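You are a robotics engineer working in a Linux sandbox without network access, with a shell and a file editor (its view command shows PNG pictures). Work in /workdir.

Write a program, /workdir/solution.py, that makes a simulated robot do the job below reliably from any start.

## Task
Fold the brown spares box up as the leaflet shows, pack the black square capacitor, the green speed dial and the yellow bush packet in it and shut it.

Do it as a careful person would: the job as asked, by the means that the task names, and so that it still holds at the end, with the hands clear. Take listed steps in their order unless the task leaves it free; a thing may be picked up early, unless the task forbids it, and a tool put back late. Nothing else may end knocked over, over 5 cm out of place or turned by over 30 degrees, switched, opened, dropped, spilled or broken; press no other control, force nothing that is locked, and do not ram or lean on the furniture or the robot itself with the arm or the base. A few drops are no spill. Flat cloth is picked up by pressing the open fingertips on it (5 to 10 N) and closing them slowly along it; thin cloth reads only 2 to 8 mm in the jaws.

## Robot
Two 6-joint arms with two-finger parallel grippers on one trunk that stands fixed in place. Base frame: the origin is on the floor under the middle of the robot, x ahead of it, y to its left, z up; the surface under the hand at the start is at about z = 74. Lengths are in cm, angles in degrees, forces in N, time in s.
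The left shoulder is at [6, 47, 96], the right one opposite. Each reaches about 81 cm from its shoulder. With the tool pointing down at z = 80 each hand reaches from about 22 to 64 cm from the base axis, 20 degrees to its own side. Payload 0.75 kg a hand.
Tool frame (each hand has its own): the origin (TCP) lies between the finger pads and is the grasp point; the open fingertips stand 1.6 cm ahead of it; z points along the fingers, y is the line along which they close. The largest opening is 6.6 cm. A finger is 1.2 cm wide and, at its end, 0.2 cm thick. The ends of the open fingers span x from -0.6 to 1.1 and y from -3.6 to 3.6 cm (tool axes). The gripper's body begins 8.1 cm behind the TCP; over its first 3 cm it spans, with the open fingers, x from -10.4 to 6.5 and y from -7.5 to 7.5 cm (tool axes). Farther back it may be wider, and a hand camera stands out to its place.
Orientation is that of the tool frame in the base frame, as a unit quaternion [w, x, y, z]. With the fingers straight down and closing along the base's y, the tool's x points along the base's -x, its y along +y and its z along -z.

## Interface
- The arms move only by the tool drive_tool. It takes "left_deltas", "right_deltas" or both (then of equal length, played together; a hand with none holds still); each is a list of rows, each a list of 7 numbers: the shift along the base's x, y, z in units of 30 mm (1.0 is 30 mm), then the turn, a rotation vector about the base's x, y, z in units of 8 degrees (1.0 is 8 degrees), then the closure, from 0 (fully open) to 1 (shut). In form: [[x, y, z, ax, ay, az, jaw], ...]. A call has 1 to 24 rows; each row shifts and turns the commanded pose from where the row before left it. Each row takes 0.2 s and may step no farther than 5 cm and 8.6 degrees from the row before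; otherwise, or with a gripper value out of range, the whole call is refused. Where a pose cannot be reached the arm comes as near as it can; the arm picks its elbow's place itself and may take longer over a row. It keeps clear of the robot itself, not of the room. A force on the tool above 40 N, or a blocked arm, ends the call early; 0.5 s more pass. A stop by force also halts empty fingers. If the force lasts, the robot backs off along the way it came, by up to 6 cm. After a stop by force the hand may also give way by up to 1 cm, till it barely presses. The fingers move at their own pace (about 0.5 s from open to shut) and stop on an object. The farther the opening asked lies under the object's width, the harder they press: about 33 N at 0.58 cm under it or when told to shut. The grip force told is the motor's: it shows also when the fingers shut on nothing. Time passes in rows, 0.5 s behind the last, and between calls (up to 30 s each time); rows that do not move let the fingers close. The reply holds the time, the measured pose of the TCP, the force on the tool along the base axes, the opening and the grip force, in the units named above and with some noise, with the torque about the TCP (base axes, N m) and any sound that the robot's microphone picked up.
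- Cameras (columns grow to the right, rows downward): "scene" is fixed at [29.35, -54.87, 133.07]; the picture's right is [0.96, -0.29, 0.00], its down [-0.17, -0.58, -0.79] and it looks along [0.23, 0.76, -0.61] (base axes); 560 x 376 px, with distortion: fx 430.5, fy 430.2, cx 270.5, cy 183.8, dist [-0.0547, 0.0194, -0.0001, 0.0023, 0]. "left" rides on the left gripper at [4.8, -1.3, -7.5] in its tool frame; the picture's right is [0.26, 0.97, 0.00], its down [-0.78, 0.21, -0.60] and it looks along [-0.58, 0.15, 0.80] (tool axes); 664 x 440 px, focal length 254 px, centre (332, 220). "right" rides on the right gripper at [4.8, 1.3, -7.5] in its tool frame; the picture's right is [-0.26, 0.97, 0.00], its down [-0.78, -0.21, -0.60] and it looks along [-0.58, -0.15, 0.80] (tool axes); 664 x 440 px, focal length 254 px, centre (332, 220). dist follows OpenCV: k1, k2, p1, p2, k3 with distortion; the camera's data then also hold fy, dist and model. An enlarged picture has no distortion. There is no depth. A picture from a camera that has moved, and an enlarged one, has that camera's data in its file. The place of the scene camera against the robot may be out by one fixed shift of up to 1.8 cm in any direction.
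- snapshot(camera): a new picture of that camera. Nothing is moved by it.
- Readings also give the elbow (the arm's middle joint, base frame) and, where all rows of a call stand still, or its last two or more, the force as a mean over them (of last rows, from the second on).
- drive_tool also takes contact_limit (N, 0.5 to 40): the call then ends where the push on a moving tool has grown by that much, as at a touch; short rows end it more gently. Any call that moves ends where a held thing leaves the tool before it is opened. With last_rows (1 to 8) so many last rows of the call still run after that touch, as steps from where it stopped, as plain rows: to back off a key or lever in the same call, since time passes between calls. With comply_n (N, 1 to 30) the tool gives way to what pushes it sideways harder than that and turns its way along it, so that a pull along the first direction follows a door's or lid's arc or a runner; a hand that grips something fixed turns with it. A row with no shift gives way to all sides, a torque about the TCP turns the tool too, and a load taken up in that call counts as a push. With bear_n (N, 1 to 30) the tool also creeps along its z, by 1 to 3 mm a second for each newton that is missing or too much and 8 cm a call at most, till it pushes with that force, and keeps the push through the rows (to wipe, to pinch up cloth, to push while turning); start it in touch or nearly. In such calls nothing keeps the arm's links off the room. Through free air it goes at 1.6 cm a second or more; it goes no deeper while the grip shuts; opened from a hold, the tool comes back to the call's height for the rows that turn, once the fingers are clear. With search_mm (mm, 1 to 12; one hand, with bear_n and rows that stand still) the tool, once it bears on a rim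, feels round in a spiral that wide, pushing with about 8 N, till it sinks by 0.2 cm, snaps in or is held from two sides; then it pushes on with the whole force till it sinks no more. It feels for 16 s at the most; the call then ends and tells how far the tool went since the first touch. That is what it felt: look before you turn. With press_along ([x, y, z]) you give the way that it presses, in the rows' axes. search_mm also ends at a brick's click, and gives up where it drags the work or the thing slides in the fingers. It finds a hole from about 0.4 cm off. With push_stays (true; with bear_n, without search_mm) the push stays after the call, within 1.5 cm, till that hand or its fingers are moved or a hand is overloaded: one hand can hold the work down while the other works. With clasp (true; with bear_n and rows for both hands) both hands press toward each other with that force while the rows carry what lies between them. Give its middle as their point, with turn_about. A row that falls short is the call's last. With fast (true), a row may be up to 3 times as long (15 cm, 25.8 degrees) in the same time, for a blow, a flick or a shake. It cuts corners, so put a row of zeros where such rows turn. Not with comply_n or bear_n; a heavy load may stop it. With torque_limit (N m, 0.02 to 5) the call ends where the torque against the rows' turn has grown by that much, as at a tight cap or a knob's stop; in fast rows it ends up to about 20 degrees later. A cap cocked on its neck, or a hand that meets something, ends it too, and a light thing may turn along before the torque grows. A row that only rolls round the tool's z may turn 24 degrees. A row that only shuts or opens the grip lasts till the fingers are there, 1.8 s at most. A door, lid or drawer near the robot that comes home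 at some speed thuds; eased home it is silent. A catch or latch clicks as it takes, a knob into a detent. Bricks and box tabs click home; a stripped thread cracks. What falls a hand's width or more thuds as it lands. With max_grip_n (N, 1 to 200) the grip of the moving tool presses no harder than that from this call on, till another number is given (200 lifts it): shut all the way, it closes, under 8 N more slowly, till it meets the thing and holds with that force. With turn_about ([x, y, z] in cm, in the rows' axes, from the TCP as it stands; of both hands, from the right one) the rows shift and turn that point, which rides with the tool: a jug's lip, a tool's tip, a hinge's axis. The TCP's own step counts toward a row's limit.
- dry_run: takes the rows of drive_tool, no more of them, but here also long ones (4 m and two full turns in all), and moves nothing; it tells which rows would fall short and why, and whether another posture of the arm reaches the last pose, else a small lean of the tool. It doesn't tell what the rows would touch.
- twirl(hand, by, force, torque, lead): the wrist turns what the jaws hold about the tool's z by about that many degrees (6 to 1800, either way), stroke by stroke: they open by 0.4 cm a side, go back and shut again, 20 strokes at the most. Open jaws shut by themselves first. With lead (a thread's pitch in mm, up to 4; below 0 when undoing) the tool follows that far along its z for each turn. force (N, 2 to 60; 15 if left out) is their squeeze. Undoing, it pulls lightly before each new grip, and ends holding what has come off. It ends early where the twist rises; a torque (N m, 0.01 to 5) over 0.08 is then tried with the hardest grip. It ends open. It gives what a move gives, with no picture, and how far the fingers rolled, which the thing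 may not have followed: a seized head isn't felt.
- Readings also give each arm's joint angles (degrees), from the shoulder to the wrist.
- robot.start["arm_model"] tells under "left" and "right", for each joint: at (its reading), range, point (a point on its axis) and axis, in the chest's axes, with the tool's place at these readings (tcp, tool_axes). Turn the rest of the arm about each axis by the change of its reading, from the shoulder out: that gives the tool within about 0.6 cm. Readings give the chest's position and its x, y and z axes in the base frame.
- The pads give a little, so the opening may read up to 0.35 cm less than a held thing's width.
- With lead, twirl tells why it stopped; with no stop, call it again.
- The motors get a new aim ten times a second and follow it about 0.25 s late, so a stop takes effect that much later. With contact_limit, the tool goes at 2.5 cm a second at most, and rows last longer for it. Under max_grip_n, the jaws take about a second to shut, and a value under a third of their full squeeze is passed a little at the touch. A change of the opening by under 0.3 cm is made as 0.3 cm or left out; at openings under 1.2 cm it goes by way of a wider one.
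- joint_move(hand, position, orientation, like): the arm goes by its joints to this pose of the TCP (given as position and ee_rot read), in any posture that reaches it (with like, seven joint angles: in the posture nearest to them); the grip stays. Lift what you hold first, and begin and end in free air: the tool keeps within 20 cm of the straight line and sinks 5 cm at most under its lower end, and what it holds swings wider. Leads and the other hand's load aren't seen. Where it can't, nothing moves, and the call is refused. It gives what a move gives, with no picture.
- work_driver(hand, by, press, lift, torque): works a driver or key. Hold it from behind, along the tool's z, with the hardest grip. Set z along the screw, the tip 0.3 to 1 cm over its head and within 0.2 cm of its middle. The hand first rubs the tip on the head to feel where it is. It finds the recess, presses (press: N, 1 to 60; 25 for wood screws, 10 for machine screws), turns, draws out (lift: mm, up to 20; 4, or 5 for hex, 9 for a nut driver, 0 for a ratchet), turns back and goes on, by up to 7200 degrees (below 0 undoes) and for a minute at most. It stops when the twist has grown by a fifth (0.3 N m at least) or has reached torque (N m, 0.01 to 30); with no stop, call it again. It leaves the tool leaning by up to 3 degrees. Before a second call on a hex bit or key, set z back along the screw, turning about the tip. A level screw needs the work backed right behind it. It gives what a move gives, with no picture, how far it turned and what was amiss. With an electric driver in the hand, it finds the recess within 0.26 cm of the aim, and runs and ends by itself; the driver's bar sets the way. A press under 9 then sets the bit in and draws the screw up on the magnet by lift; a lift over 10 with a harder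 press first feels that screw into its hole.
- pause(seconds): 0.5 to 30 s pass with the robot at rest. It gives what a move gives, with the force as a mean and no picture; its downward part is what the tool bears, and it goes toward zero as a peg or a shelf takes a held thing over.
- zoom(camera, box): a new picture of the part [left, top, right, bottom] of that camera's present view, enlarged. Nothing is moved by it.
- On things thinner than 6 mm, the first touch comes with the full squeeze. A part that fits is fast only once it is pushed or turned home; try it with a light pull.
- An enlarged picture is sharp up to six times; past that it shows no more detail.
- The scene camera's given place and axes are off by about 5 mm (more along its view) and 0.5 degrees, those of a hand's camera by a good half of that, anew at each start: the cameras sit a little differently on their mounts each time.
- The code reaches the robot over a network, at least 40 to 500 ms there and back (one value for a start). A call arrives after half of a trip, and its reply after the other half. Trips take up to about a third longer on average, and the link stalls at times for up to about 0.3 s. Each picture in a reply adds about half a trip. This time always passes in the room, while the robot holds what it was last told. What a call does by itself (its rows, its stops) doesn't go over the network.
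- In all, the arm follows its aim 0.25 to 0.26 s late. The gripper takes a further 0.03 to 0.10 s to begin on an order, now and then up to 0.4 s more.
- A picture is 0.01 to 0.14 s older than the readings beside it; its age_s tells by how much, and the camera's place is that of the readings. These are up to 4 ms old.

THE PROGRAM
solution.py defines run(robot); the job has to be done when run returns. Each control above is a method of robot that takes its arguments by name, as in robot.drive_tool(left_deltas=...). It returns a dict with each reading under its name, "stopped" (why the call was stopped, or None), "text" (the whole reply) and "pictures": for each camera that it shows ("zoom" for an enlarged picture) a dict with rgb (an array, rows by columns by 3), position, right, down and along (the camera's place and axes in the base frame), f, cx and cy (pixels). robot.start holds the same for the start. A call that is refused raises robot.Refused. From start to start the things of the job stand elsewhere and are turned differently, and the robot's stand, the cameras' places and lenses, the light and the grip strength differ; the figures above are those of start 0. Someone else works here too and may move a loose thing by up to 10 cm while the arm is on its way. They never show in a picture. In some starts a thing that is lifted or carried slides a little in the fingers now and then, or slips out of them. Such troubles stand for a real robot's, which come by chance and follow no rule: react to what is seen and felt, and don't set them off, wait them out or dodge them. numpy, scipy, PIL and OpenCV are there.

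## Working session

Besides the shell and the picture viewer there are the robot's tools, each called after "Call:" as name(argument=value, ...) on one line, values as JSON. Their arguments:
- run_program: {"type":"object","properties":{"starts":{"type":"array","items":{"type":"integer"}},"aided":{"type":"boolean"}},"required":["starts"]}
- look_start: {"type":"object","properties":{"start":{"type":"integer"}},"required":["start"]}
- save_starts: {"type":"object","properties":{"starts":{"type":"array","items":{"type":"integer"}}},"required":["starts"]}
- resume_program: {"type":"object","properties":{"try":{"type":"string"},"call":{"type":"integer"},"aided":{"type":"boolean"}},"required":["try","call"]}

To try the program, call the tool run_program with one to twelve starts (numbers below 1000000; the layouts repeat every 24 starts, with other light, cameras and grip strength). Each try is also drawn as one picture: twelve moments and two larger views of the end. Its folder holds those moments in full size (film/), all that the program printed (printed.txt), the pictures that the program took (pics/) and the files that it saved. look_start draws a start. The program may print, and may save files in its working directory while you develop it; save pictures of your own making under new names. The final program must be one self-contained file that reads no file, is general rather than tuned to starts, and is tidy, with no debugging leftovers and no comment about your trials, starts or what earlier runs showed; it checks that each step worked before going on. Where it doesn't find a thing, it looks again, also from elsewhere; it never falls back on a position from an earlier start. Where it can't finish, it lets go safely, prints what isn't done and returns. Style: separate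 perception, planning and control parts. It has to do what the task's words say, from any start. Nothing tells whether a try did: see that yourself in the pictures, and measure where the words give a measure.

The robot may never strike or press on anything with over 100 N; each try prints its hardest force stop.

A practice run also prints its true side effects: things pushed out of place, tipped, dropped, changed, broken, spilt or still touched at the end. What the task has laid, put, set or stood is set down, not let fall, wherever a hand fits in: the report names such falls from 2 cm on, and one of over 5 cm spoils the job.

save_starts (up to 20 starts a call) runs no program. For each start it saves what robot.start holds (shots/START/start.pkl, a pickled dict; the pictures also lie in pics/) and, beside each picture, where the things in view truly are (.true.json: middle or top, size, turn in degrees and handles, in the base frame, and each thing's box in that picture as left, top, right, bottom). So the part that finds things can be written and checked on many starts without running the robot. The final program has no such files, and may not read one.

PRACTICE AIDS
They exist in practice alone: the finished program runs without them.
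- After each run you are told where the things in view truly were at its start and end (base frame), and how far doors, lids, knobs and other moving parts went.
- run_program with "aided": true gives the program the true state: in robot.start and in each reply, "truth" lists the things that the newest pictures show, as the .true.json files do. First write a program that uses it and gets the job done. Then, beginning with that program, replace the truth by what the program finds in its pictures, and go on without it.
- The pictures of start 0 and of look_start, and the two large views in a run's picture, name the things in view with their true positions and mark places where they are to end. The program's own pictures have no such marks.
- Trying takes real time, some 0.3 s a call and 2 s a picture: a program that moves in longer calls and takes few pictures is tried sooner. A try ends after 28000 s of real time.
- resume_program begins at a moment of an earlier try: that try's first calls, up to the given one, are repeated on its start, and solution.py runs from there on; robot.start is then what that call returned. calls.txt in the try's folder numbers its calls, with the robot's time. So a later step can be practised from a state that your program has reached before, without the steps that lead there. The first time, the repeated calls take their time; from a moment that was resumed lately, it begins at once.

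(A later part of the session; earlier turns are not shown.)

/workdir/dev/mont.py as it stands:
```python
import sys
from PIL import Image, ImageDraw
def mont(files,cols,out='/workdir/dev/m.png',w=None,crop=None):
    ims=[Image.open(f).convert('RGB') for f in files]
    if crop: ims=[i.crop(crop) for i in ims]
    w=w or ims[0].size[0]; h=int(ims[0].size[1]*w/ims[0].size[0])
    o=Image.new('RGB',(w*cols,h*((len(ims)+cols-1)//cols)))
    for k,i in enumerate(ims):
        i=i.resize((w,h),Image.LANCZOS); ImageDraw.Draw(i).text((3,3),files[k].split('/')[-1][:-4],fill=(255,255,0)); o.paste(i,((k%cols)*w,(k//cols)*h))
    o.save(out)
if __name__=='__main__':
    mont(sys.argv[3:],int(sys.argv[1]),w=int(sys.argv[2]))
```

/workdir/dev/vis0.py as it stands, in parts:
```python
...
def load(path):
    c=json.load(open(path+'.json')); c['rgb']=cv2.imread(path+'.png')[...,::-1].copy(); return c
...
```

View /workdir/dev/m.png

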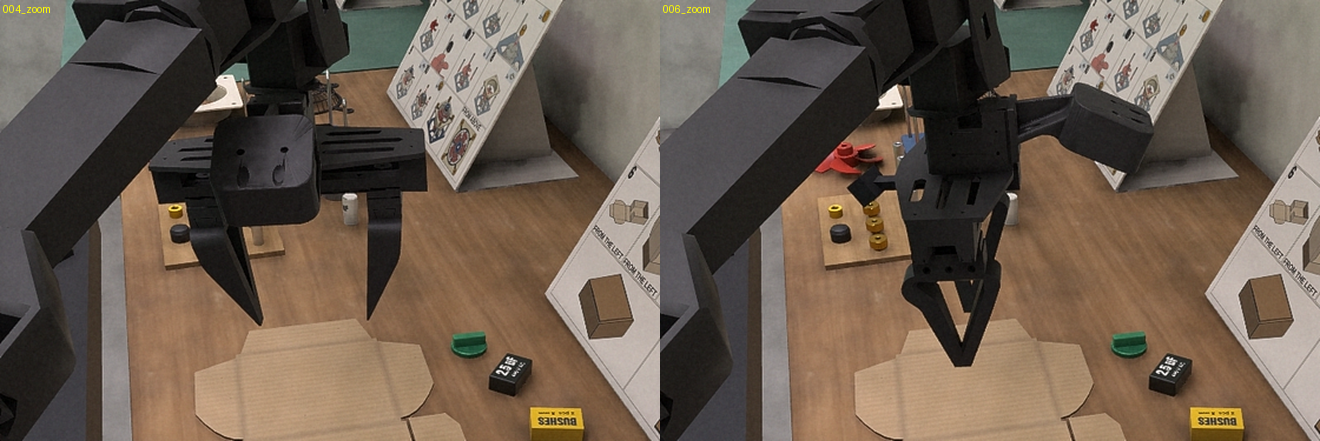

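```bash
cd /workdir; ls dev; ls runs | tail -5
```

```text
__pycache__
a.png
all0.png
all1.png
b.png
e1.py
e10.py
e11.py
e12.py
e13.py
e14.py
e15.py
e2.py
e3.py
e4.py
e5.py
e6.py
e7.py
e8.py
e9.py
geo.py
kin.py
lib0.py
lib1.py
lib2.py
lib3.py
m.png
mont.py
t.py
vis0.py
025_start8
026_start8
027_start8
028_start8
029_start8
```

```bash
cd /workdir; cat dev/lib0.py dev/kin.py dev/lib3.py dev/e14.py
```

```text
import numpy as np, pickle, sys, os, time
from scipy.spatial.transform import Rotation as Rot
np.set_printoptions(precision=2,suppress=True,linewidth=200)
_log=None
def log(*a):
    global _log
    if _log is None: _log=open('log.txt','w')
    print(*a,file=_log,flush=True)
def q2R(q): return Rot.from_quat([q[1],q[2],q[3],q[0]]).as_matrix()
def unit(v): v=np.asarray(v,float); return v/np.linalg.norm(v)
def frame(z,y):
    z=unit(z); y=np.asarray(y,float); y=unit(y-z*(y@z)); return np.column_stack([np.cross(y,z),y,z])
def rot(ax,deg): return Rot.from_rotvec(unit(ax)*np.radians(deg)).as_matrix()
SH={'left side':'LS','right side':'RS','left front ear':'LFE','right front ear':'RFE','left back ear':'LBE','right back ear':'RBE','front wall':'FW','wall top':'WT','inner wall':'IW','back wall':'BW','lid':'LID','lid flap':'FL','left lid wing':'LW','right lid wing':'RW'}
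def tstr(r):
    o=[]
    for t in r.get('truth',[]):
        n=t['name']
        if n=='brown spares box': o.insert(0,f"box{t['centre']} y{t['yaw']} t{t['tilt']}")
        elif n[17:] in SH and abs(t['now'])>0.5: o.append(f"{SH[n[17:]]}={t['now']:.0f}")
    return ' '.join(o)
def boxframe(r):
    T={t['name']:t for t in r['truth']}
    b=T['brown spares box']; o=np.array(b['centre']); o[2]=74
    return o,rot([0,0,1],b['yaw'])
class Bot:
    def __init__(s,robot,prev=None):
        s.r=robot; s.last=robot.start; s.n=0
        s.cmd={h:(np.array(s.last[h+'_position']),q2R(s.last[h+'_ee_rot'])) for h in('left','right')}
        s.jaw={h:max(0,1-s.last[h+'_width']/6.6) for h in('left','right')}
        s.hist={}
        if prev:
            H=pickle.load(open(f'/workdir/runs/{prev}/state.pkl','rb')); t=s.last['time']
            k=max(k for k in H if k<=t+0.01); s.hist={a:b for a,b in H.items() if a<=k}; s.cmd,s.jaw=dict(H[k][0]),dict(H[k][1])
    def save(s):
        s.hist[s.last['time']]=(dict(s.cmd),dict(s.jaw)); pickle.dump(s.hist,open('state.pkl','wb'))
    def pose(s,h): return np.array(s.last[h+'_position']),q2R(s.last[h+'_ee_rot'])
    def rows(s,h,p,R,jaw,step=2.5,astep=7,tip=(0,0,0)):
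        p0,R0=s.cmd[h]; tip=np.array(tip,float)
        if R is None: R=R0
        a=p0+R0@tip
        if p is None: p=a
        d=np.asarray(p)-a; rv=Rot.from_matrix(R@R0.T).as_rotvec()
        n=int(max(1,np.ceil(np.linalg.norm(d)/step),np.ceil(np.degrees(np.linalg.norm(rv))/astep)))
        if jaw is not None: s.jaw[h]=jaw
        rows=[]; q=p0
        for i in range(1,n+1):
            Ri=Rot.from_rotvec(rv*i/n).as_matrix()@R0; qi=a+d*i/n-Ri@tip
            rows.append(list(map(float,[*((qi-q)/3),*(np.degrees(rv)/n/8),s.jaw[h]]))); q=qi
        s.cmd[h]=(q,R)
        return rows
    def go(s,h,p=None,R=None,jaw=None,step=2.5,astep=7,tip=(0,0,0),**kw):
        rows=s.rows(h,p,R,jaw,step,astep,tip)
        for i in range(0,len(rows),24):
            s.last=s.r.drive_tool(**{h+'_deltas':rows[i:i+24]},**kw)
            if s.last['stopped']: log('STOP',s.last['stopped']); break
        s.save(); s.show(h,tip)
        return s.last
    def show(s,h,tip=(0,0,0)):
        pm,Rm=s.pose(h); pc,Rc=s.cmd[h]; tip=np.array(tip,float)
        log(h[0],'t',s.last['time'],'tip',pm+Rm@tip,'err',(pm+Rm@tip-pc-Rc@tip),np.degrees(Rot.from_matrix(Rm@Rc.T).as_rotvec()).round(1),'F',s.last[h+'_wrist_force'],'w',s.last[h+'_width'],'|',tstr(s.last), s.last.get('sound',''))
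    def snap(s,c):
        r=s.r.snapshot(camera=c); log('  snap',c,tstr(r)); return r
import numpy as np
from scipy.spatial.transform import Rotation as Rot
L1=np.hypot(30,6); OFF=np.arctan2(6,30); L2=30.0; L3=20.0
SHO={'left':np.array([6,47,96.]),'right':np.array([6,-47,96.])}
SG={'left':np.array([-1,1,1,-1,1,-1.]),'right':np.array([1,1,1,1,1,1.])}
LO=np.array([-175,-104,2,-175,-105,-175.]); HI=np.array([175,70,178,175,126,175.])
def Rz(a): c,s=np.cos(a),np.sin(a); return np.array([[c,-s,0],[s,c,0],[0,0,1]])
def Ry(a): c,s=np.cos(a),np.sin(a); return np.array([[c,0,s],[0,1,0],[-s,0,c]])
def q6(r,h): q=np.array(r[h+'_joint angles']); return q[[0,1,3,4,5,6]]
def fk(h,q,full=False):
    q=np.radians(q)*SG[h]
    R1=Rz(q[0]); R2=R1@Ry(q[1]); e=SHO[h]+R2@np.array([6,0,30.])
    R3=R2@Ry(q[2]); w=e+R3[:,2]*L2
    R4=R3@Rz(q[3]); R5=R4@Ry(q[4]); R6=R5@Rz(q[5])
    p=w+R6[:,2]*L3
    if full:
        ax=np.array([[0,0,1.],R1[:,1],R1[:,1],R3[:,2],R4[:,1],R5[:,2]])*SG[h][:,None]
        return p,R6,ax,np.array([SHO[h],SHO[h],e,w,w,w])
    return p,R6
def jac(h,q,tip=(0,0,0)):
    p,R,ax,pts=fk(h,q,True); p=p+R@np.array(tip,float)
    return np.vstack([np.cross(ax,p-pts).T,ax.T])
def ik(h,p,R,near=None):
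    w=p-R[:,2]*L3-SHO[h]; a=np.arctan2(w[1],w[0]); r=np.hypot(w[0],w[1]); D=np.hypot(r,w[2])
    c=(D*D-L1*L1-L2*L2)/(2*L1*L2)
    if abs(c)>1: return None
    b=np.arccos(c); up=np.arctan2(r,w[2])-np.arctan2(L2*np.sin(b),L1+L2*np.cos(b))
    q2=up-OFF; q3=b+OFF
    M=(Rz(a)@Ry(q2+q3)).T@R
    q5=np.arccos(np.clip(M[2,2],-1,1)); q4=np.arctan2(M[1,2],M[0,2]); q7=np.arctan2(M[2,1],-M[2,0])
    q=np.degrees([a,q2,q3,q4,q5,q7])*SG[h]
    return q
if __name__=='__main__':
    import pickle
    for s in (0,1,5):
        d=pickle.load(open(f'/workdir/shots/{s}/start.pkl','rb'))
        for h in ('left','right'):
            q=np.array(d['arm_model'][h]['at'])[[0,1,3,4,5,6]]; p,R=fk(h,q); e=d[h+'_ee_rot']; Rm=Rot.from_quat([*e[1:],e[0]]).as_matrix()
            print(np.round(p-d[h+'_position'],2),np.degrees(Rot.from_matrix(R@Rm.T).as_rotvec()).round(2),(ik(h,np.array(d[h+'_position']),Rm)-q).round(2))
from lib0 import *
from kin import *
PLAY=np.array([0.15,0.6,0.4,0.12,0.2,0.12]); KJ=np.array([70,265,280,25,100,20.])
UP=np.array([0,0,1.]); Z3=np.zeros(3)
def rv(R): return Rot.from_matrix(R).as_rotvec()
class Arm:
    def __init__(s,bot,h):
        s.bot=bot; s.h=h; s.t=np.array([0.25,0,1.6]); s.read(); s.qc=s.q.copy(); s.qd=s.q.copy(); s.o=np.zeros(6); s.f=Z3
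        s.jaw=max(0,1-bot.last[h+'_width']/6.6); s.dirn=np.zeros(6)
    def read(s):
        r=s.bot.last; h=s.h; s.p=np.array(r[h+'_position']); s.R=q2R(r[h+'_ee_rot'])
        q=q6(r,h)
        for _ in range(2):
            p,R=fk(h,q); J=jac(h,q); e=np.r_[s.p-p,rv(s.R@R.T)*5]; J[3:]*=5
            q=q+np.degrees(np.linalg.solve(J.T@J+np.eye(6)*0.5,J.T@e))
        s.q=q; s.F=np.array(r[h+'_wrist_force']); s.w=r[h+'_width']
    @property
    def tip(s): return s.p+s.R@s.t
    @property
    def des(s): p,R=fk(s.h,s.qd); return p+R@s.t,R
    def ff(s,q,f): return np.degrees(jac(s.h,q,s.t)[:3].T@f/100/KJ)
    def row(s,qc):
        pa,Ra=fk(s.h,s.qc); pb,Rb=fk(s.h,qc); s.qc=qc
        d=(pb-pa); r=np.degrees(rv(Rb@Ra.T)); m=int(max(1,np.ceil(np.linalg.norm(d)/4.9),np.ceil(np.linalg.norm(r)/8.5)))
        return [list(map(float,[*(d/3/m),*(r/8/m),s.jaw]))]*m
    def plan(s,way,step,astep):
        """way: dicts p,R,jaw,f,n"""
        rows=[]; s.dirn=np.zeros(6)
        for w in way:
            a,R0=s.des; f0=s.f
            if w.get('jaw') is not None: s.jaw=w['jaw']
            p=a if w.get('p') is None else np.asarray(w['p'],float); R=R0 if w.get('R') is None else w['R']; f=f0 if w.get('f') is None else np.asarray(w['f'],float)
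            v=rv(R@R0.T); n=int(max(w.get('n',1),np.ceil(max(np.linalg.norm(p-a),np.linalg.norm(p-R@s.t-a+R0@s.t))/step),np.ceil(np.degrees(np.linalg.norm(v))/astep)))
            for i in range(1,n+1):
                Ri=Rot.from_rotvec(v*i/n).as_matrix()@R0; pi=a+(p-a)*i/n-Ri@s.t
                q=ik(s.h,pi,Ri)
                if q is None: raise RuntimeError(f'unreachable {s.h} {pi}')
                q=q+360*np.round((s.qd-q)/360)
                if (q<LO).any() or (q>HI).any(): raise RuntimeError(f'limit {s.h} {q}')
                dq=q-s.qd
                s.o=np.clip(s.o+25*dq,-PLAY,PLAY)
                s.dirn=np.where(s.dirn*dq>0,s.dirn+dq,dq); s.qd=q; s.f=f0+(f-f0)*i/n
                rows+=s.row(q+s.o+s.ff(q,s.f))
        return rows
    def sync(s):
        """in free air: take the reading as the wanted pose"""
        o=np.clip(s.qc-s.q,-PLAY,PLAY); moved=np.abs(s.dirn)>0.6
        o[moved]=(np.sign(s.dirn)*PLAY)[moved]
        s.o=o; s.qc=s.q+o; s.qd=s.q.copy(); s.f=Z3
    def here(s):
        """in contact: wanted pose := reading, command kept"""
        s.qd=s.q.copy()
class Bot:
    def __init__(s,robot,prev=None):
        s.r=robot; s.last=robot.start; s.arm={h:Arm(s,h) for h in('left','right')}; s.hist={}; s.mem={}; s.verbose=False
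        if prev:
            H=pickle.load(open(f'/workdir/runs/{prev}/state.pkl','rb')); t=s.last['time']
            k=max(k for k in H if k<=t+0.01); s.hist={a:b for a,b in H.items() if a<=k}
            for h,a in s.arm.items(): a.qc,a.qd,a.jaw,a.o,a.f,a.t=H[k][h]
            s.mem=dict(H[k]['mem'])
    def save(s):
        s.hist[s.last['time']]={**{h:(a.qc.copy(),a.qd.copy(),a.jaw,a.o.copy(),a.f,a.t) for h,a in s.arm.items()},'mem':dict(s.mem)}; pickle.dump(s.hist,open('state.pkl','wb'))
    def play(s,rows,**kw):
        n=max(map(len,rows.values()))
        for h in rows: rows[h]=rows[h]+[[0,0,0,0,0,0,s.arm[h].jaw]]*(n-len(rows[h]))
        for i in range(0,n,24):
            s.last=s.r.drive_tool(**{h+'_deltas':r[i:i+24] for h,r in rows.items()},**kw)
            for a in s.arm.values(): a.read()
            ex=[l for l in s.last['text'].split('\n') if not l.startswith(('left_','right_','time','chest','left j','right j','truth','stops so','stopped in'))]
            if ex: log('TXT',ex)
            if any('out of reach' in l or 'would meet' in l for l in ex): raise RuntimeError('short')
            if s.last['stopped']:
                log('STOP',s.last['stopped'][:90])
                for h in rows: a=s.arm[h]; a.qc=a.q.copy(); a.qd=a.q.copy(); a.o=np.zeros(6); a.f=Z3; a.dirn=np.zeros(6)
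                break
    def path(s,h,way,step=2.5,astep=7,free=False,**kw):
        a=s.arm[h]; s.play({h:a.plan(way,step,astep)},**kw); s.show(h)
        if free: a.sync()
        s.save()
    def go(s,h,p=None,R=None,jaw=None,f=None,n=1,**kw): s.path(h,[dict(p=p,R=R,jaw=jaw,f=f,n=n)],**kw)
    def to(s,h,p,R=None,jaw=None,tol=0.1,n=3,**kw):
        a=s.arm[h]; R=a.des[1] if R is None else R
        for i in range(n):
            s.go(h,p,R,jaw,f=Z3,free=True,**kw)
            if np.linalg.norm(a.tip-p)<tol: break
    def show(s,h,force=False):
        if not (s.verbose or force): return
        a=s.arm[h]
        log(h[0],s.last['time'],s.loc(h),'e',(s.B.T@(a.tip-a.des[0])).round(1),'F',(s.B.T@a.F).round(0),'|',tstr(s.last))
    def snap(s,c):
        r=s.r.snapshot(camera=c); log('  snap',c,tstr(r)); return r
    def setbox(s,r=None): s.o,s.B=boxframe(r or s.last)
    def W(s,*p): return s.o+s.B@np.array(p,float)
    def loc(s,h): return s.B.T@(s.arm[h].tip-s.o)
    def pick(s,h,p,z,n,half=0.0):
        """tool z and pad normal n (box frame); picks the finger; sets the working point"""
        best=None
        for sg in (1,-1):
            R=frame(s.B@z,-sg*(s.B@n)); F=np.array([0.25,sg*half,1.6]); q=ik(h,s.W(*p)-R@F,R)
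            if q is not None and (best is None or abs(q[5])<best[0]): best=(abs(q[5]),R,F)
        s.arm[h].t=best[2]; return best[1]
    def touch(s,h,p,N=3):
        """come down on p (box frame) till the tip is held up; leaves it bearing N"""
        a=s.arm[h]; z=0.2
        for i in range(6):
            s.go(h,s.W(p[0],p[1],z),step=0.6)
            if s.loc(h)[2]-z>0.3 and a.F[2]>5: break
            z-=0.4
        a.here(); s.go(h,f=-UP*N,n=2); return s.loc(h)[2]
    def hold(s,h,x,y,z,n=(1,0,0),N=15):
        R=s.pick(h,(x,y,0),z,n)
        s.to(h,s.W(x,y,10),R,1,n=1); s.to(h,s.W(x,y,1.5),R,1,n=2); s.touch(h,(x,y),N); s.show(h,True)
    def up(s,h,dz=10): s.go(h,f=Z3); s.go(h,s.arm[h].des[0]+UP*dz,free=True)
    def pry(s,h,e,d,L,tilt=20,N=7,top=60,skew=0,follow=0.3):
        e=np.r_[e,0.]; d=np.r_[d,0.]; t=np.radians(tilt); A=s.arm[h]; ax=np.cross(UP,d)
        R=s.pick(h,e,d*np.sin(t)-UP*np.cos(t)+ax*skew,d*np.cos(t)+UP*np.sin(t),3.3)
        s.to(h,s.W(*(e-1.4*d+UP*9)),R,0,n=1); s.to(h,s.W(*(e-1.4*d+UP*1.3)),R,0,n=2); s.snap(h)
        z0=s.touch(h,e-1.4*d,1.5); s.show(h,True); D=s.B@d
        for i in range(10):
            s.go(h,A.des[0]+D*0.4,f=D*1.5-UP*1.5)
            if (A.des[0]-A.tip)@D>0.55: break
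        s.show(h,True); A.here(); s.go(h,f=D*N-UP*0.5,n=3); A.here(); s.show(h,True)
        H=A.tip+D*L; R=A.R; s.mem['H']=H; s.mem['D']=D
        for a in [4,8,15,25,35,45,60,75,90]:
            if a>top: break
            u=-D*np.cos(np.radians(a))+UP*np.sin(np.radians(a))
            s.go(h,H+u*L,rot(s.B@ax,a*follow)@R,f=-u*N,n=2); s.show(h,True)
        return H,D
    def raw(s,h,d,n=1,turn=Z3,**kw):
        a=s.arm[h]; s.play({h:[[*map(float,np.asarray(d)/3/n),*map(float,np.asarray(turn)/8/n),a.jaw]]*n},**kw)
    def lost(s,h,d):
        """leave contact along d with the command unknown, and find it again"""
        a=s.arm[h]; q=a.q.copy(); s.raw(h,d,int(np.linalg.norm(d)/1.5)+1); a.dirn=a.q-q; a.qc=a.q.copy(); a.sync(); s.save()
    def pry2(s,h,e,d,L,tilt=30,N=15,top=45,skew=0,follow=0.0,step=0.6):
        e=np.r_[e,0.]; d=np.r_[d,0.]; t=np.radians(tilt); A=s.arm[h]; ax=np.cross(UP,d); D=s.B@d; AX=s.B@ax
        R=s.pick(h,e,d*np.sin(t)-UP*np.cos(t)+ax*skew,d*np.cos(t)+UP*np.sin(t),3.3)
        if A.tip[2]>82: s.to(h,s.W(*(e-1.4*d+UP*7)),R,0,n=1)
        s.to(h,s.W(*(e-1.4*d+UP*1.0)),R,0,n=2); s.snap(h)
        K=dict(bear_n=1,press_along=[0,0,-1])
        for i in range(4):
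            z=A.tip[2]; s.raw(h,Z3,8,**K)
            if z-A.tip[2]<0.15: break
        for i in range(8):
            p=A.tip; s.raw(h,D*0.5,2,**K)
            if i and (A.tip-p)@D<0.12: break
        s.raw(h,Z3,5,bear_n=N,press_along=list(map(float,D))); s.show(h,True)
        H=A.tip+D*L; o=[]
        for k in range(40):
            v=A.tip-H; lat=v@AX; v=v-AX*lat; u=unit(v); tg=np.cross(AX,u); ang=np.degrees(np.arctan2(u[2],-u@D))
            o.append(f"{ang:.0f}/{np.linalg.norm(v):.1f}/{A.F@u:.0f}/{A.F@tg:.0f}/{lat:.1f}[{tstr(s.last).split(' t')[-1][2:]}]")
            if ang>top or np.linalg.norm(v)<L-0.8: break
            s.raw(h,tg*step-AX*lat*0.5,2,AX*follow*np.degrees(step/L),bear_n=N,press_along=list(map(float,-u)))
        log(tilt,N,' '.join(o)); return H,D,ang>top and np.linalg.norm(v)>L-0.8
import sys; sys.path.insert(0,'/workdir/dev')
from lib3 import *
def run(robot):
    b=Bot(robot); b.setbox(); h='right'
    b.hold('left',-10.5,1,[0.3,-0.3,-1],n=(0,1,0),N=20)
    for tilt,N in ((30,15),(12,15),(45,15),(30,25)):
        b.setbox()
        H,D,ok=b.pry2(h,(-10.6,-13.7),(0,1),5.9,tilt,N)
        b.lost(h,-D*3+UP*4); log(tstr(b.last))
        ang=[t['now'] for t in b.last['truth'] if t['name'].endswith('left front ear')]
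        if ang and ang[0]>9: break
    else: return
    P=lambda a,r:H+r*(-D*np.cos(np.radians(a))+UP*np.sin(np.radians(a)))
    R=b.pick(h,(-10.6,-13.7,0),[0,1,-1],[0,1,1],3.3); b.verbose=True
    b.to(h,P(25,9),R,n=1); b.to(h,P(5,8),n=2)
    b.go(h,P(6,4.8))
    for top in (45,75,90,105,120,140):
        b.path(h,[dict(p=P(a,4.3)) for a in np.linspace(20,top,6)])
        b.path(h,[dict(p=P(a,4.3)) for a in np.linspace(top,15,6)])
        if top in(90,140): b.snap(h); log(tstr(robot.pause(seconds=10)))
```

View /workdir/start0/pics/000_scene.png

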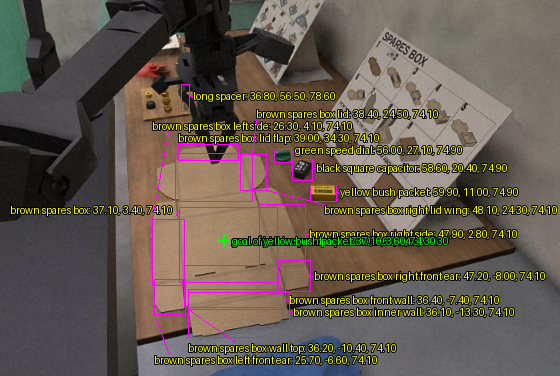

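```bash
cd /workdir; cat shots/0/pics/000_scene.true.json | python3 -c "
import json,sys
d=json.load(sys.stdin)
for t in (d if isinstance(d,list) else d.get('things',d)): print(json.dumps(t)[:420])
"; ls runs/028_start8 runs/028_start8/pics | head -40; cat runs/028_start8/log.txt | cut -c1-600 | head -30
```

```text
{"name": "brown spares box", "centre": [37.1, 3.4, 74.1], "size": [16.3, 16.3, 0.3], "yaw": -4.0, "tilt": 0, "foot_top_z": [74.0, 74.3], "box": [179, 207, 277, 282]}
{"name": "black square capacitor", "centre": [58.6, 20.4, 74.9], "size": [5.6, 3.0, 1.9], "yaw": 47.0, "tilt": 0, "foot_top_z": [74.0, 75.9], "box": [292, 159, 312, 180]}
{"name": "brown spares box inside", "top": [37.1, 3.6, 74.3], "size": [13.6, 12.6], "yaw": -4.0}
{"name": "green speed dial", "centre": [56.0, 27.1, 74.9], "size": [4.0, 4.0, 1.9], "yaw": 176.0, "tilt": 0, "foot_top_z": [74.0, 75.9], "box": [274, 149, 291, 162]}
{"name": "yellow bush packet", "centre": [59.9, 11.0, 74.9], "size": [5.0, 3.2, 1.8], "yaw": 162.0, "tilt": 0, "foot_top_z": [74.0, 75.8], "box": [310, 185, 336, 201]}
{"name": "brown spares box lid flap", "centre": [39.0, 34.3, 74.1], "handles": [[39.1, 35.8, 74.1]], "moves": "turns", "axis": [1.0, -0.06, 0.0], "pivot": [38.9, 32.1, 74.1], "now": 0.0, "shut_open": [90.0, 0.0], "box": [178, 144, 238, 160]}
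{"name": "brown spares box front wall", "centre": [36.4, -7.4, 74.1], "moves": "turns", "axis": [-1.0, 0.06, 0.0], "pivot": [36.6, -4.7, 74.1], "now": -0.0, "shut_open": [90.0, 0.0], "box": [184, 265, 285, 307]}
{"name": "brown spares box wall top", "centre": [36.2, -10.4, 74.1], "moves": "turns", "axis": [-1.0, 0.06, 0.0], "pivot": [36.3, -10.0, 74.1], "now": -0.0, "shut_open": [90.0, 0.0], "box": [188, 289, 283, 309]}
{"name": "brown spares box inner wall", "centre": [36.1, -13.3, 74.1], "handles": [[36.0, -15.1, 74.1]], "moves": "turns", "axis": [-1.0, 0.06, 0.0], "pivot": [36.2, -10.7, 74.1], "now": 0.0, "shut_open": [90.0, 0.0], "box": [188, 292, 289, 337]}
{"name": "long spacer", "centre": [36.8, 56.5, 78.6], "size": [1.3, 1.3, 7.6], "yaw": 90.0, "tilt": 0, "foot_top_z": [74.8, 82.4], "box": [181, 84, 189, 111]}
{"name": "brown spares box left front ear", "centre": [25.7, -6.6, 74.1], "handles": [[26.6, -9.0, 74.1]], "moves": "turns", "axis": [-1.0, 0.06, 0.0], "pivot": [25.8, -3.7, 74.1], "now": -0.0, "shut_open": [90.0, 0.0], "box": [154, 279, 185, 314]}
{"name": "brown spares box right front ear", "centre": [47.2, -8.0, 74.1], "handles": [[46.7, -10.2, 74.1]], "moves": "turns", "axis": [-1.0, 0.06, 0.0], "pivot": [47.5, -5.0, 74.1], "now": -0.0, "shut_open": [90.0, 0.0], "box": [278, 260, 310, 291]}
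{"name": "brown spares box left side", "centre": [26.3, 4.1, 74.1], "moves": "turns", "axis": [0.06, 1.0, 0.0], "pivot": [29.0, 3.9, 74.1], "now": -0.0, "shut_open": [90.0, 0.0], "box": [152, 219, 184, 285]}
{"name": "brown spares box lid", "centre": [38.4, 24.5, 74.1], "moves": "turns", "axis": [1.0, -0.06, 0.0], "pivot": [37.9, 16.9, 74.1], "now": 0.0, "shut_open": [90.0, 0.0], "box": [175, 153, 252, 201]}
{"name": "brown spares box right lid wing", "centre": [48.1, 24.3, 74.1], "handles": [[49.9, 25.4, 74.1]], "moves": "turns", "axis": [-0.06, -1.0, 0.0], "pivot": [46.1, 24.1, 74.1], "now": 0.0, "shut_open": [90.0, 0.0], "box": [240, 154, 266, 190]}
{"name": "brown spares box right side", "centre": [47.9, 2.8, 74.1], "moves": "turns", "axis": [-0.06, -1.0, 0.0], "pivot": [45.2, 2.9, 74.1], "now": -0.0, "shut_open": [90.0, 0.0], "box": [259, 204, 305, 265]}
runs/028_start8:
calls.txt
film
film.png
log.txt
pics
printed.txt
solution.py
state.pkl

runs/028_start8/pics:
000_left.json
000_left.png
000_right.json
000_right.png
000_scene.json
000_scene.png
010_right.json
010_right.png
045_right.json
045_right.png
056_right.json
056_right.png
l 8.0 [-10.5    1.18   0.6 ] e [-0.  0. -0.] F [ 5. -4. 22.] | box[44.7, 16.7, 74.1] y-15.0 t0
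  snap right box[44.7, 16.7, 74.1] y-15.0 t0
r 24.5 [-10.25 -14.03  -0.59] e [ 0.3  1.1 -1.6] F [ -4. -22.  11.] | box[44.7, 16.8, 74.1] y-15.0 t0
30 15 0/5.9/22/11/0.0[] 0/5.9/14/2/0.0[] 2/5.9/19/1/-0.0[LFE=2] 4/5.9/20/-0/-0.1[LFE=4] 7/5.8/22/-0/-0.2[LFE=7] 10/5.8/22/-1/-0.2[LFE=10] 14/5.7/22/-2/-0.3[LFE=13] 18/5.6/22/-5/-0.4[LFE=17] 24/5.6/23/-4/-0.5[LFE=21] 49/5.7/13/-4/-0.5[LFE=44]
box[44.9, 17.4, 74.1] y-14.0 t0 LFE=18
r 38.2 [ -9.9  -16.22   3.19] e [ 0.3  0.1 -0. ] F [ 1.  0. -1.] | box[44.9, 17.4, 74.1] y-14.0 t0 LFE=18
r 39.4 [-10.29 -16.16   0.53] e [-0.  -0.1  0.4] F [ 0. -1.  2.] | box[44.9, 17.4, 74.1] y-14.0 t0 LFE=18
r 40.4 [-10.38 -16.26   0.14] e [-0.1 -0.2  0. ] F [-2. -6.  6.] | box[44.9, 17.4, 74.1] y-14.0 t0 LFE=18
STOP stopped in row 2 (right hand): the force on the tool passed its limit at 40 N (the reading
r 41.5 [-10.23 -15.41   0.04] e [ 0.  0. -0.] F [-0.  3. -1.] | box[44.9, 17.4, 74.2] y-14.0 t0 LFE=18
r 43.7 [-10.34 -11.37   2.41] e [-0.1 -0.2 -0. ] F [-1. -3.  1.] | box[45.0, 17.4, 74.1] y-14.0 t0 LFE=37
r 45.7 [-10.48 -12.58   0.38] e [-0.2 -0.3 -0.2] F [ 0. -0.  1.] | box[45.0, 17.4, 74.1] y-14.0 t0 LFE=20
r 47.6 [-10.24  -9.72   3.16] e [ 0.  -0.5 -0.4] F [-2. -5.  2.] | box[45.0, 17.4, 74.1] y-14.0 t0 LFE=60
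r 49.6 [-10.38 -12.48   0.49] e [-0.1 -0.2 -0. ] F [1. 0. 1.] | box[45.0, 17.4, 74.1] y-14.0 t0 LFE=28
r 51.6 [-10.28  -8.52   3.32] e [-0.  -0.4 -0.4] F [-2. -5.  2.] | box[45.0, 17.4, 74.1] y-14.0 t0 LFE=77
r 53.6 [-10.27 -12.58   0.38] e [-0.  -0.3 -0.1] F [-1.  1.  0.] | box[45.0, 17.4, 74.1] y-14.0 t0 LFE=37
  snap right box[45.0, 17.4, 74.1] y-14.0 t0 LFE=37
box[45.0, 17.4, 74.1] y-14.0 t0 LFE=37
r 66.7 [-10.29  -7.57   3.1 ] e [-0.  -0.5 -0.5] F [-2. -7.  1.] | box[45.0, 17.4, 74.2] y-14.0 t0 LFE=91
r 68.7 [-10.47 -12.66   0.38] e [-0.2 -0.4 -0.1] F [0. 1. 0.] | box[45.0, 17.4, 74.1] y-14.0 t0 LFE=44
r 70.6 [-10.21  -6.6    2.67] e [ 0.  -0.6 -0.5] F [-1. -8.  2.] | box[45.0, 17.4, 74.2] y-14.0 t0 LFE=108
r 72.6 [-10.52 -12.64   0.41] e [-0.3 -0.4 -0.1] F [1. 2. 0.] | box[45.0, 17.4, 74.1] y-14.0 t0 LFE=53
r 74.5 [-10.32  -5.38   1.53] e [-0.1 -0.5 -0.7] F [-2. -7.  2.] | box[45.0, 17.4, 74.1] y-14.0 t0 LFE=136
r 76.6 [-10.45 -12.85   0.02] e [-0.2 -0.6 -0.5] F [0. 2. 0.] | box[45.0, 17.4, 74.1] y-14.0 t0 LFE=68
  snap right box[45.0, 17.4, 74.1] y-14.0 t0 LFE=68
box[45.0, 17.4, 74.1] y-14.0 t0 LFE=66
```

```bash
cd /workdir; cat > dev/lay.py <<'E'
import json,glob,numpy as np
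def layout(s):
    T={}
    for f in glob.glob(f'/workdir/shots/{s}/pics/*.true.json'):
        d=json.load(open(f))
        for t in (d if isinstance(d,list) else d.get('things',d)): T[t['name']]=t
    return T
if __name__=='__main__':
  for s in range(24):
    T=layout(s); o=[]
    for n in ('brown spares box','black square capacitor','green speed dial','yellow bush packet'):
        t=T.get(n); o.append('(%5.1f %5.1f %4d)'%(*t['centre'][:2],t['yaw']) if t else '(   --            )')
    print('%2d'%s,*o,[ (n[:12],*[round(v) for v in t['centre'][:2]]) for n,t in T.items() if not n.startswith(('brown','black sq','green sp','yellow bu')) and 'centre' in t and -25<t['centre'][1]<50][:3])
E
python3 dev/lay.py
```

```text
 0 ( 37.1   3.4   -4) ( 58.6  20.4   47) ( 56.0  27.1  176) ( 59.9  11.0  162) []
 1 ( 38.6  16.5   21) ( 60.5  15.8 -176) ( 60.6   6.0 -134) ( 58.4  -7.5  177) []
 2 ( 35.8   4.2   31) ( 56.5  31.6   74) ( 58.4  -0.5 -169) ( 54.0  12.6 -157) []
 3 ( 36.0   3.7   11) ( 59.9  -1.2   38) ( 58.4  29.7  133) ( 55.1  17.4   53) []
 4 ( 42.4  11.0    8) ( 62.6  13.4   89) ( 60.2  21.8  168) ( 60.8  -5.4  103) []
 5 ( 35.5  11.4  -15) ( 59.7  15.3   88) ( 51.5  -2.9  -29) ( 60.4  26.6  -21) []
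 6 ( 42.2   5.8   -1) ( 63.1  26.9  -14) ( 60.0  -1.3    5) ( 64.0  -9.2 -128) []
 7 ( 39.9   8.8   38) ( 59.2  18.9    4) ( 61.7  -8.3  129) ( 50.8  27.4 -132) []
 8 ( 44.5  16.8  -15) ( 68.1  24.9 -136) ( 56.9  -9.8  122) ( 62.9  12.1   49) []
 9 ( 41.0  11.5   18) ( 57.9  25.3  -60) ( 62.0  13.5  118) ( 59.8  -6.3  172) []
10 ( 41.6  16.0  -23) ( 64.7  25.5   84) ( 61.8  10.0 -155) ( 63.3  -2.4   51) []
11 ( 38.8   7.9   12) ( 61.2  13.5  157) ( 62.4  24.7  -31) ( 59.1  -3.0   77) []
12 ( 39.7   0.5   10) ( 53.6  21.4   83) ( 59.1   0.8  -56) ( 60.5  26.7   -5) []
13 ( 38.4  10.4   -6) ( 58.1  14.9 -168) ( 56.4  -4.7   56) ( 61.0   5.1    3) []
14 ( 36.4  18.2   22) ( 58.2  23.1  102) ( 57.2   8.1   21) ( 57.8  15.1  165) []
15 ( 36.2  13.9   -3) ( 59.9  21.8  -24) ( 61.3  13.7   66) ( 58.9   0.2  102) []
16 ( 39.3  10.6   -8) ( 61.5  28.1  150) ( 62.3   6.1  -37) ( 58.2  -2.4   57) []
17 ( 38.0   1.4  -17) ( 60.4  19.1  -89) ( 61.4  26.8   -7) ( 60.0   5.1   73) []
18 ( 36.1  19.3  -17) ( 56.9  13.3    2) ( 61.8   1.2  131) ( 51.6   1.0 -152) []
19 ( 42.3   6.1   -6) ( 61.2  16.7 -112) ( 55.4 -13.1   -7) ( 62.4   8.5   84) []
20 ( 32.2  10.9   -4) ( 59.7  26.1 -129) ( 59.6   6.0  142) ( 53.8  14.3  174) []
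21 ( 37.9   3.1   11) ( 51.4  30.8   41) ( 63.8  12.0    0) ( 57.7  -1.6   59) []
22 ( 40.7  14.2   16) ( 61.0  18.4   34) ( 63.0   9.2  169) ( 58.4  -1.6  -77) []
23 ( 36.1  17.2   18) ( 57.7  26.0   69) ( 55.8   2.7   21) ( 56.8  -6.1 -121) []
```

```bash
cd /workdir; ls runs/009_start0/pics | tr '\n' ' '; python3 dev/mont.py 3 520 shots/{1,2,3,4,5,6}/pics/000_right.png shots/{1,2,3}/pics/000_left.png
```

```text
000_left.json 000_left.png 000_right.json 000_right.png 000_scene.json 000_scene.png 004_zoom.json 004_zoom.png 006_zoom.json 006_zoom.png 010_zoom.json 010_zoom.png 011_zoom.json 011_zoom.png 012_zoom.json 012_zoom.png 016_left.json 016_left.png 026_left.json 026_left.png 035_left.json 035_left.png 044_left.json 044_left.png 054_left.json 054_left.png 063_left.json 063_left.png 072_left.json 072_left.png 082_left.json 082_left.png 091_left.json 091_left.png 100_left.json 100_left.png 112_right.json 112_right.png 121_right.json 121_right.png 130_right.json 130_right.png 139_right.json 139_right.png 148_right.json 148_right.png 156_right.json 156_right.png 165_right.json 165_right.png 174_right.json 174_right.png 183_right.json 183_right.png 192_right.json 192_right.png 
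```

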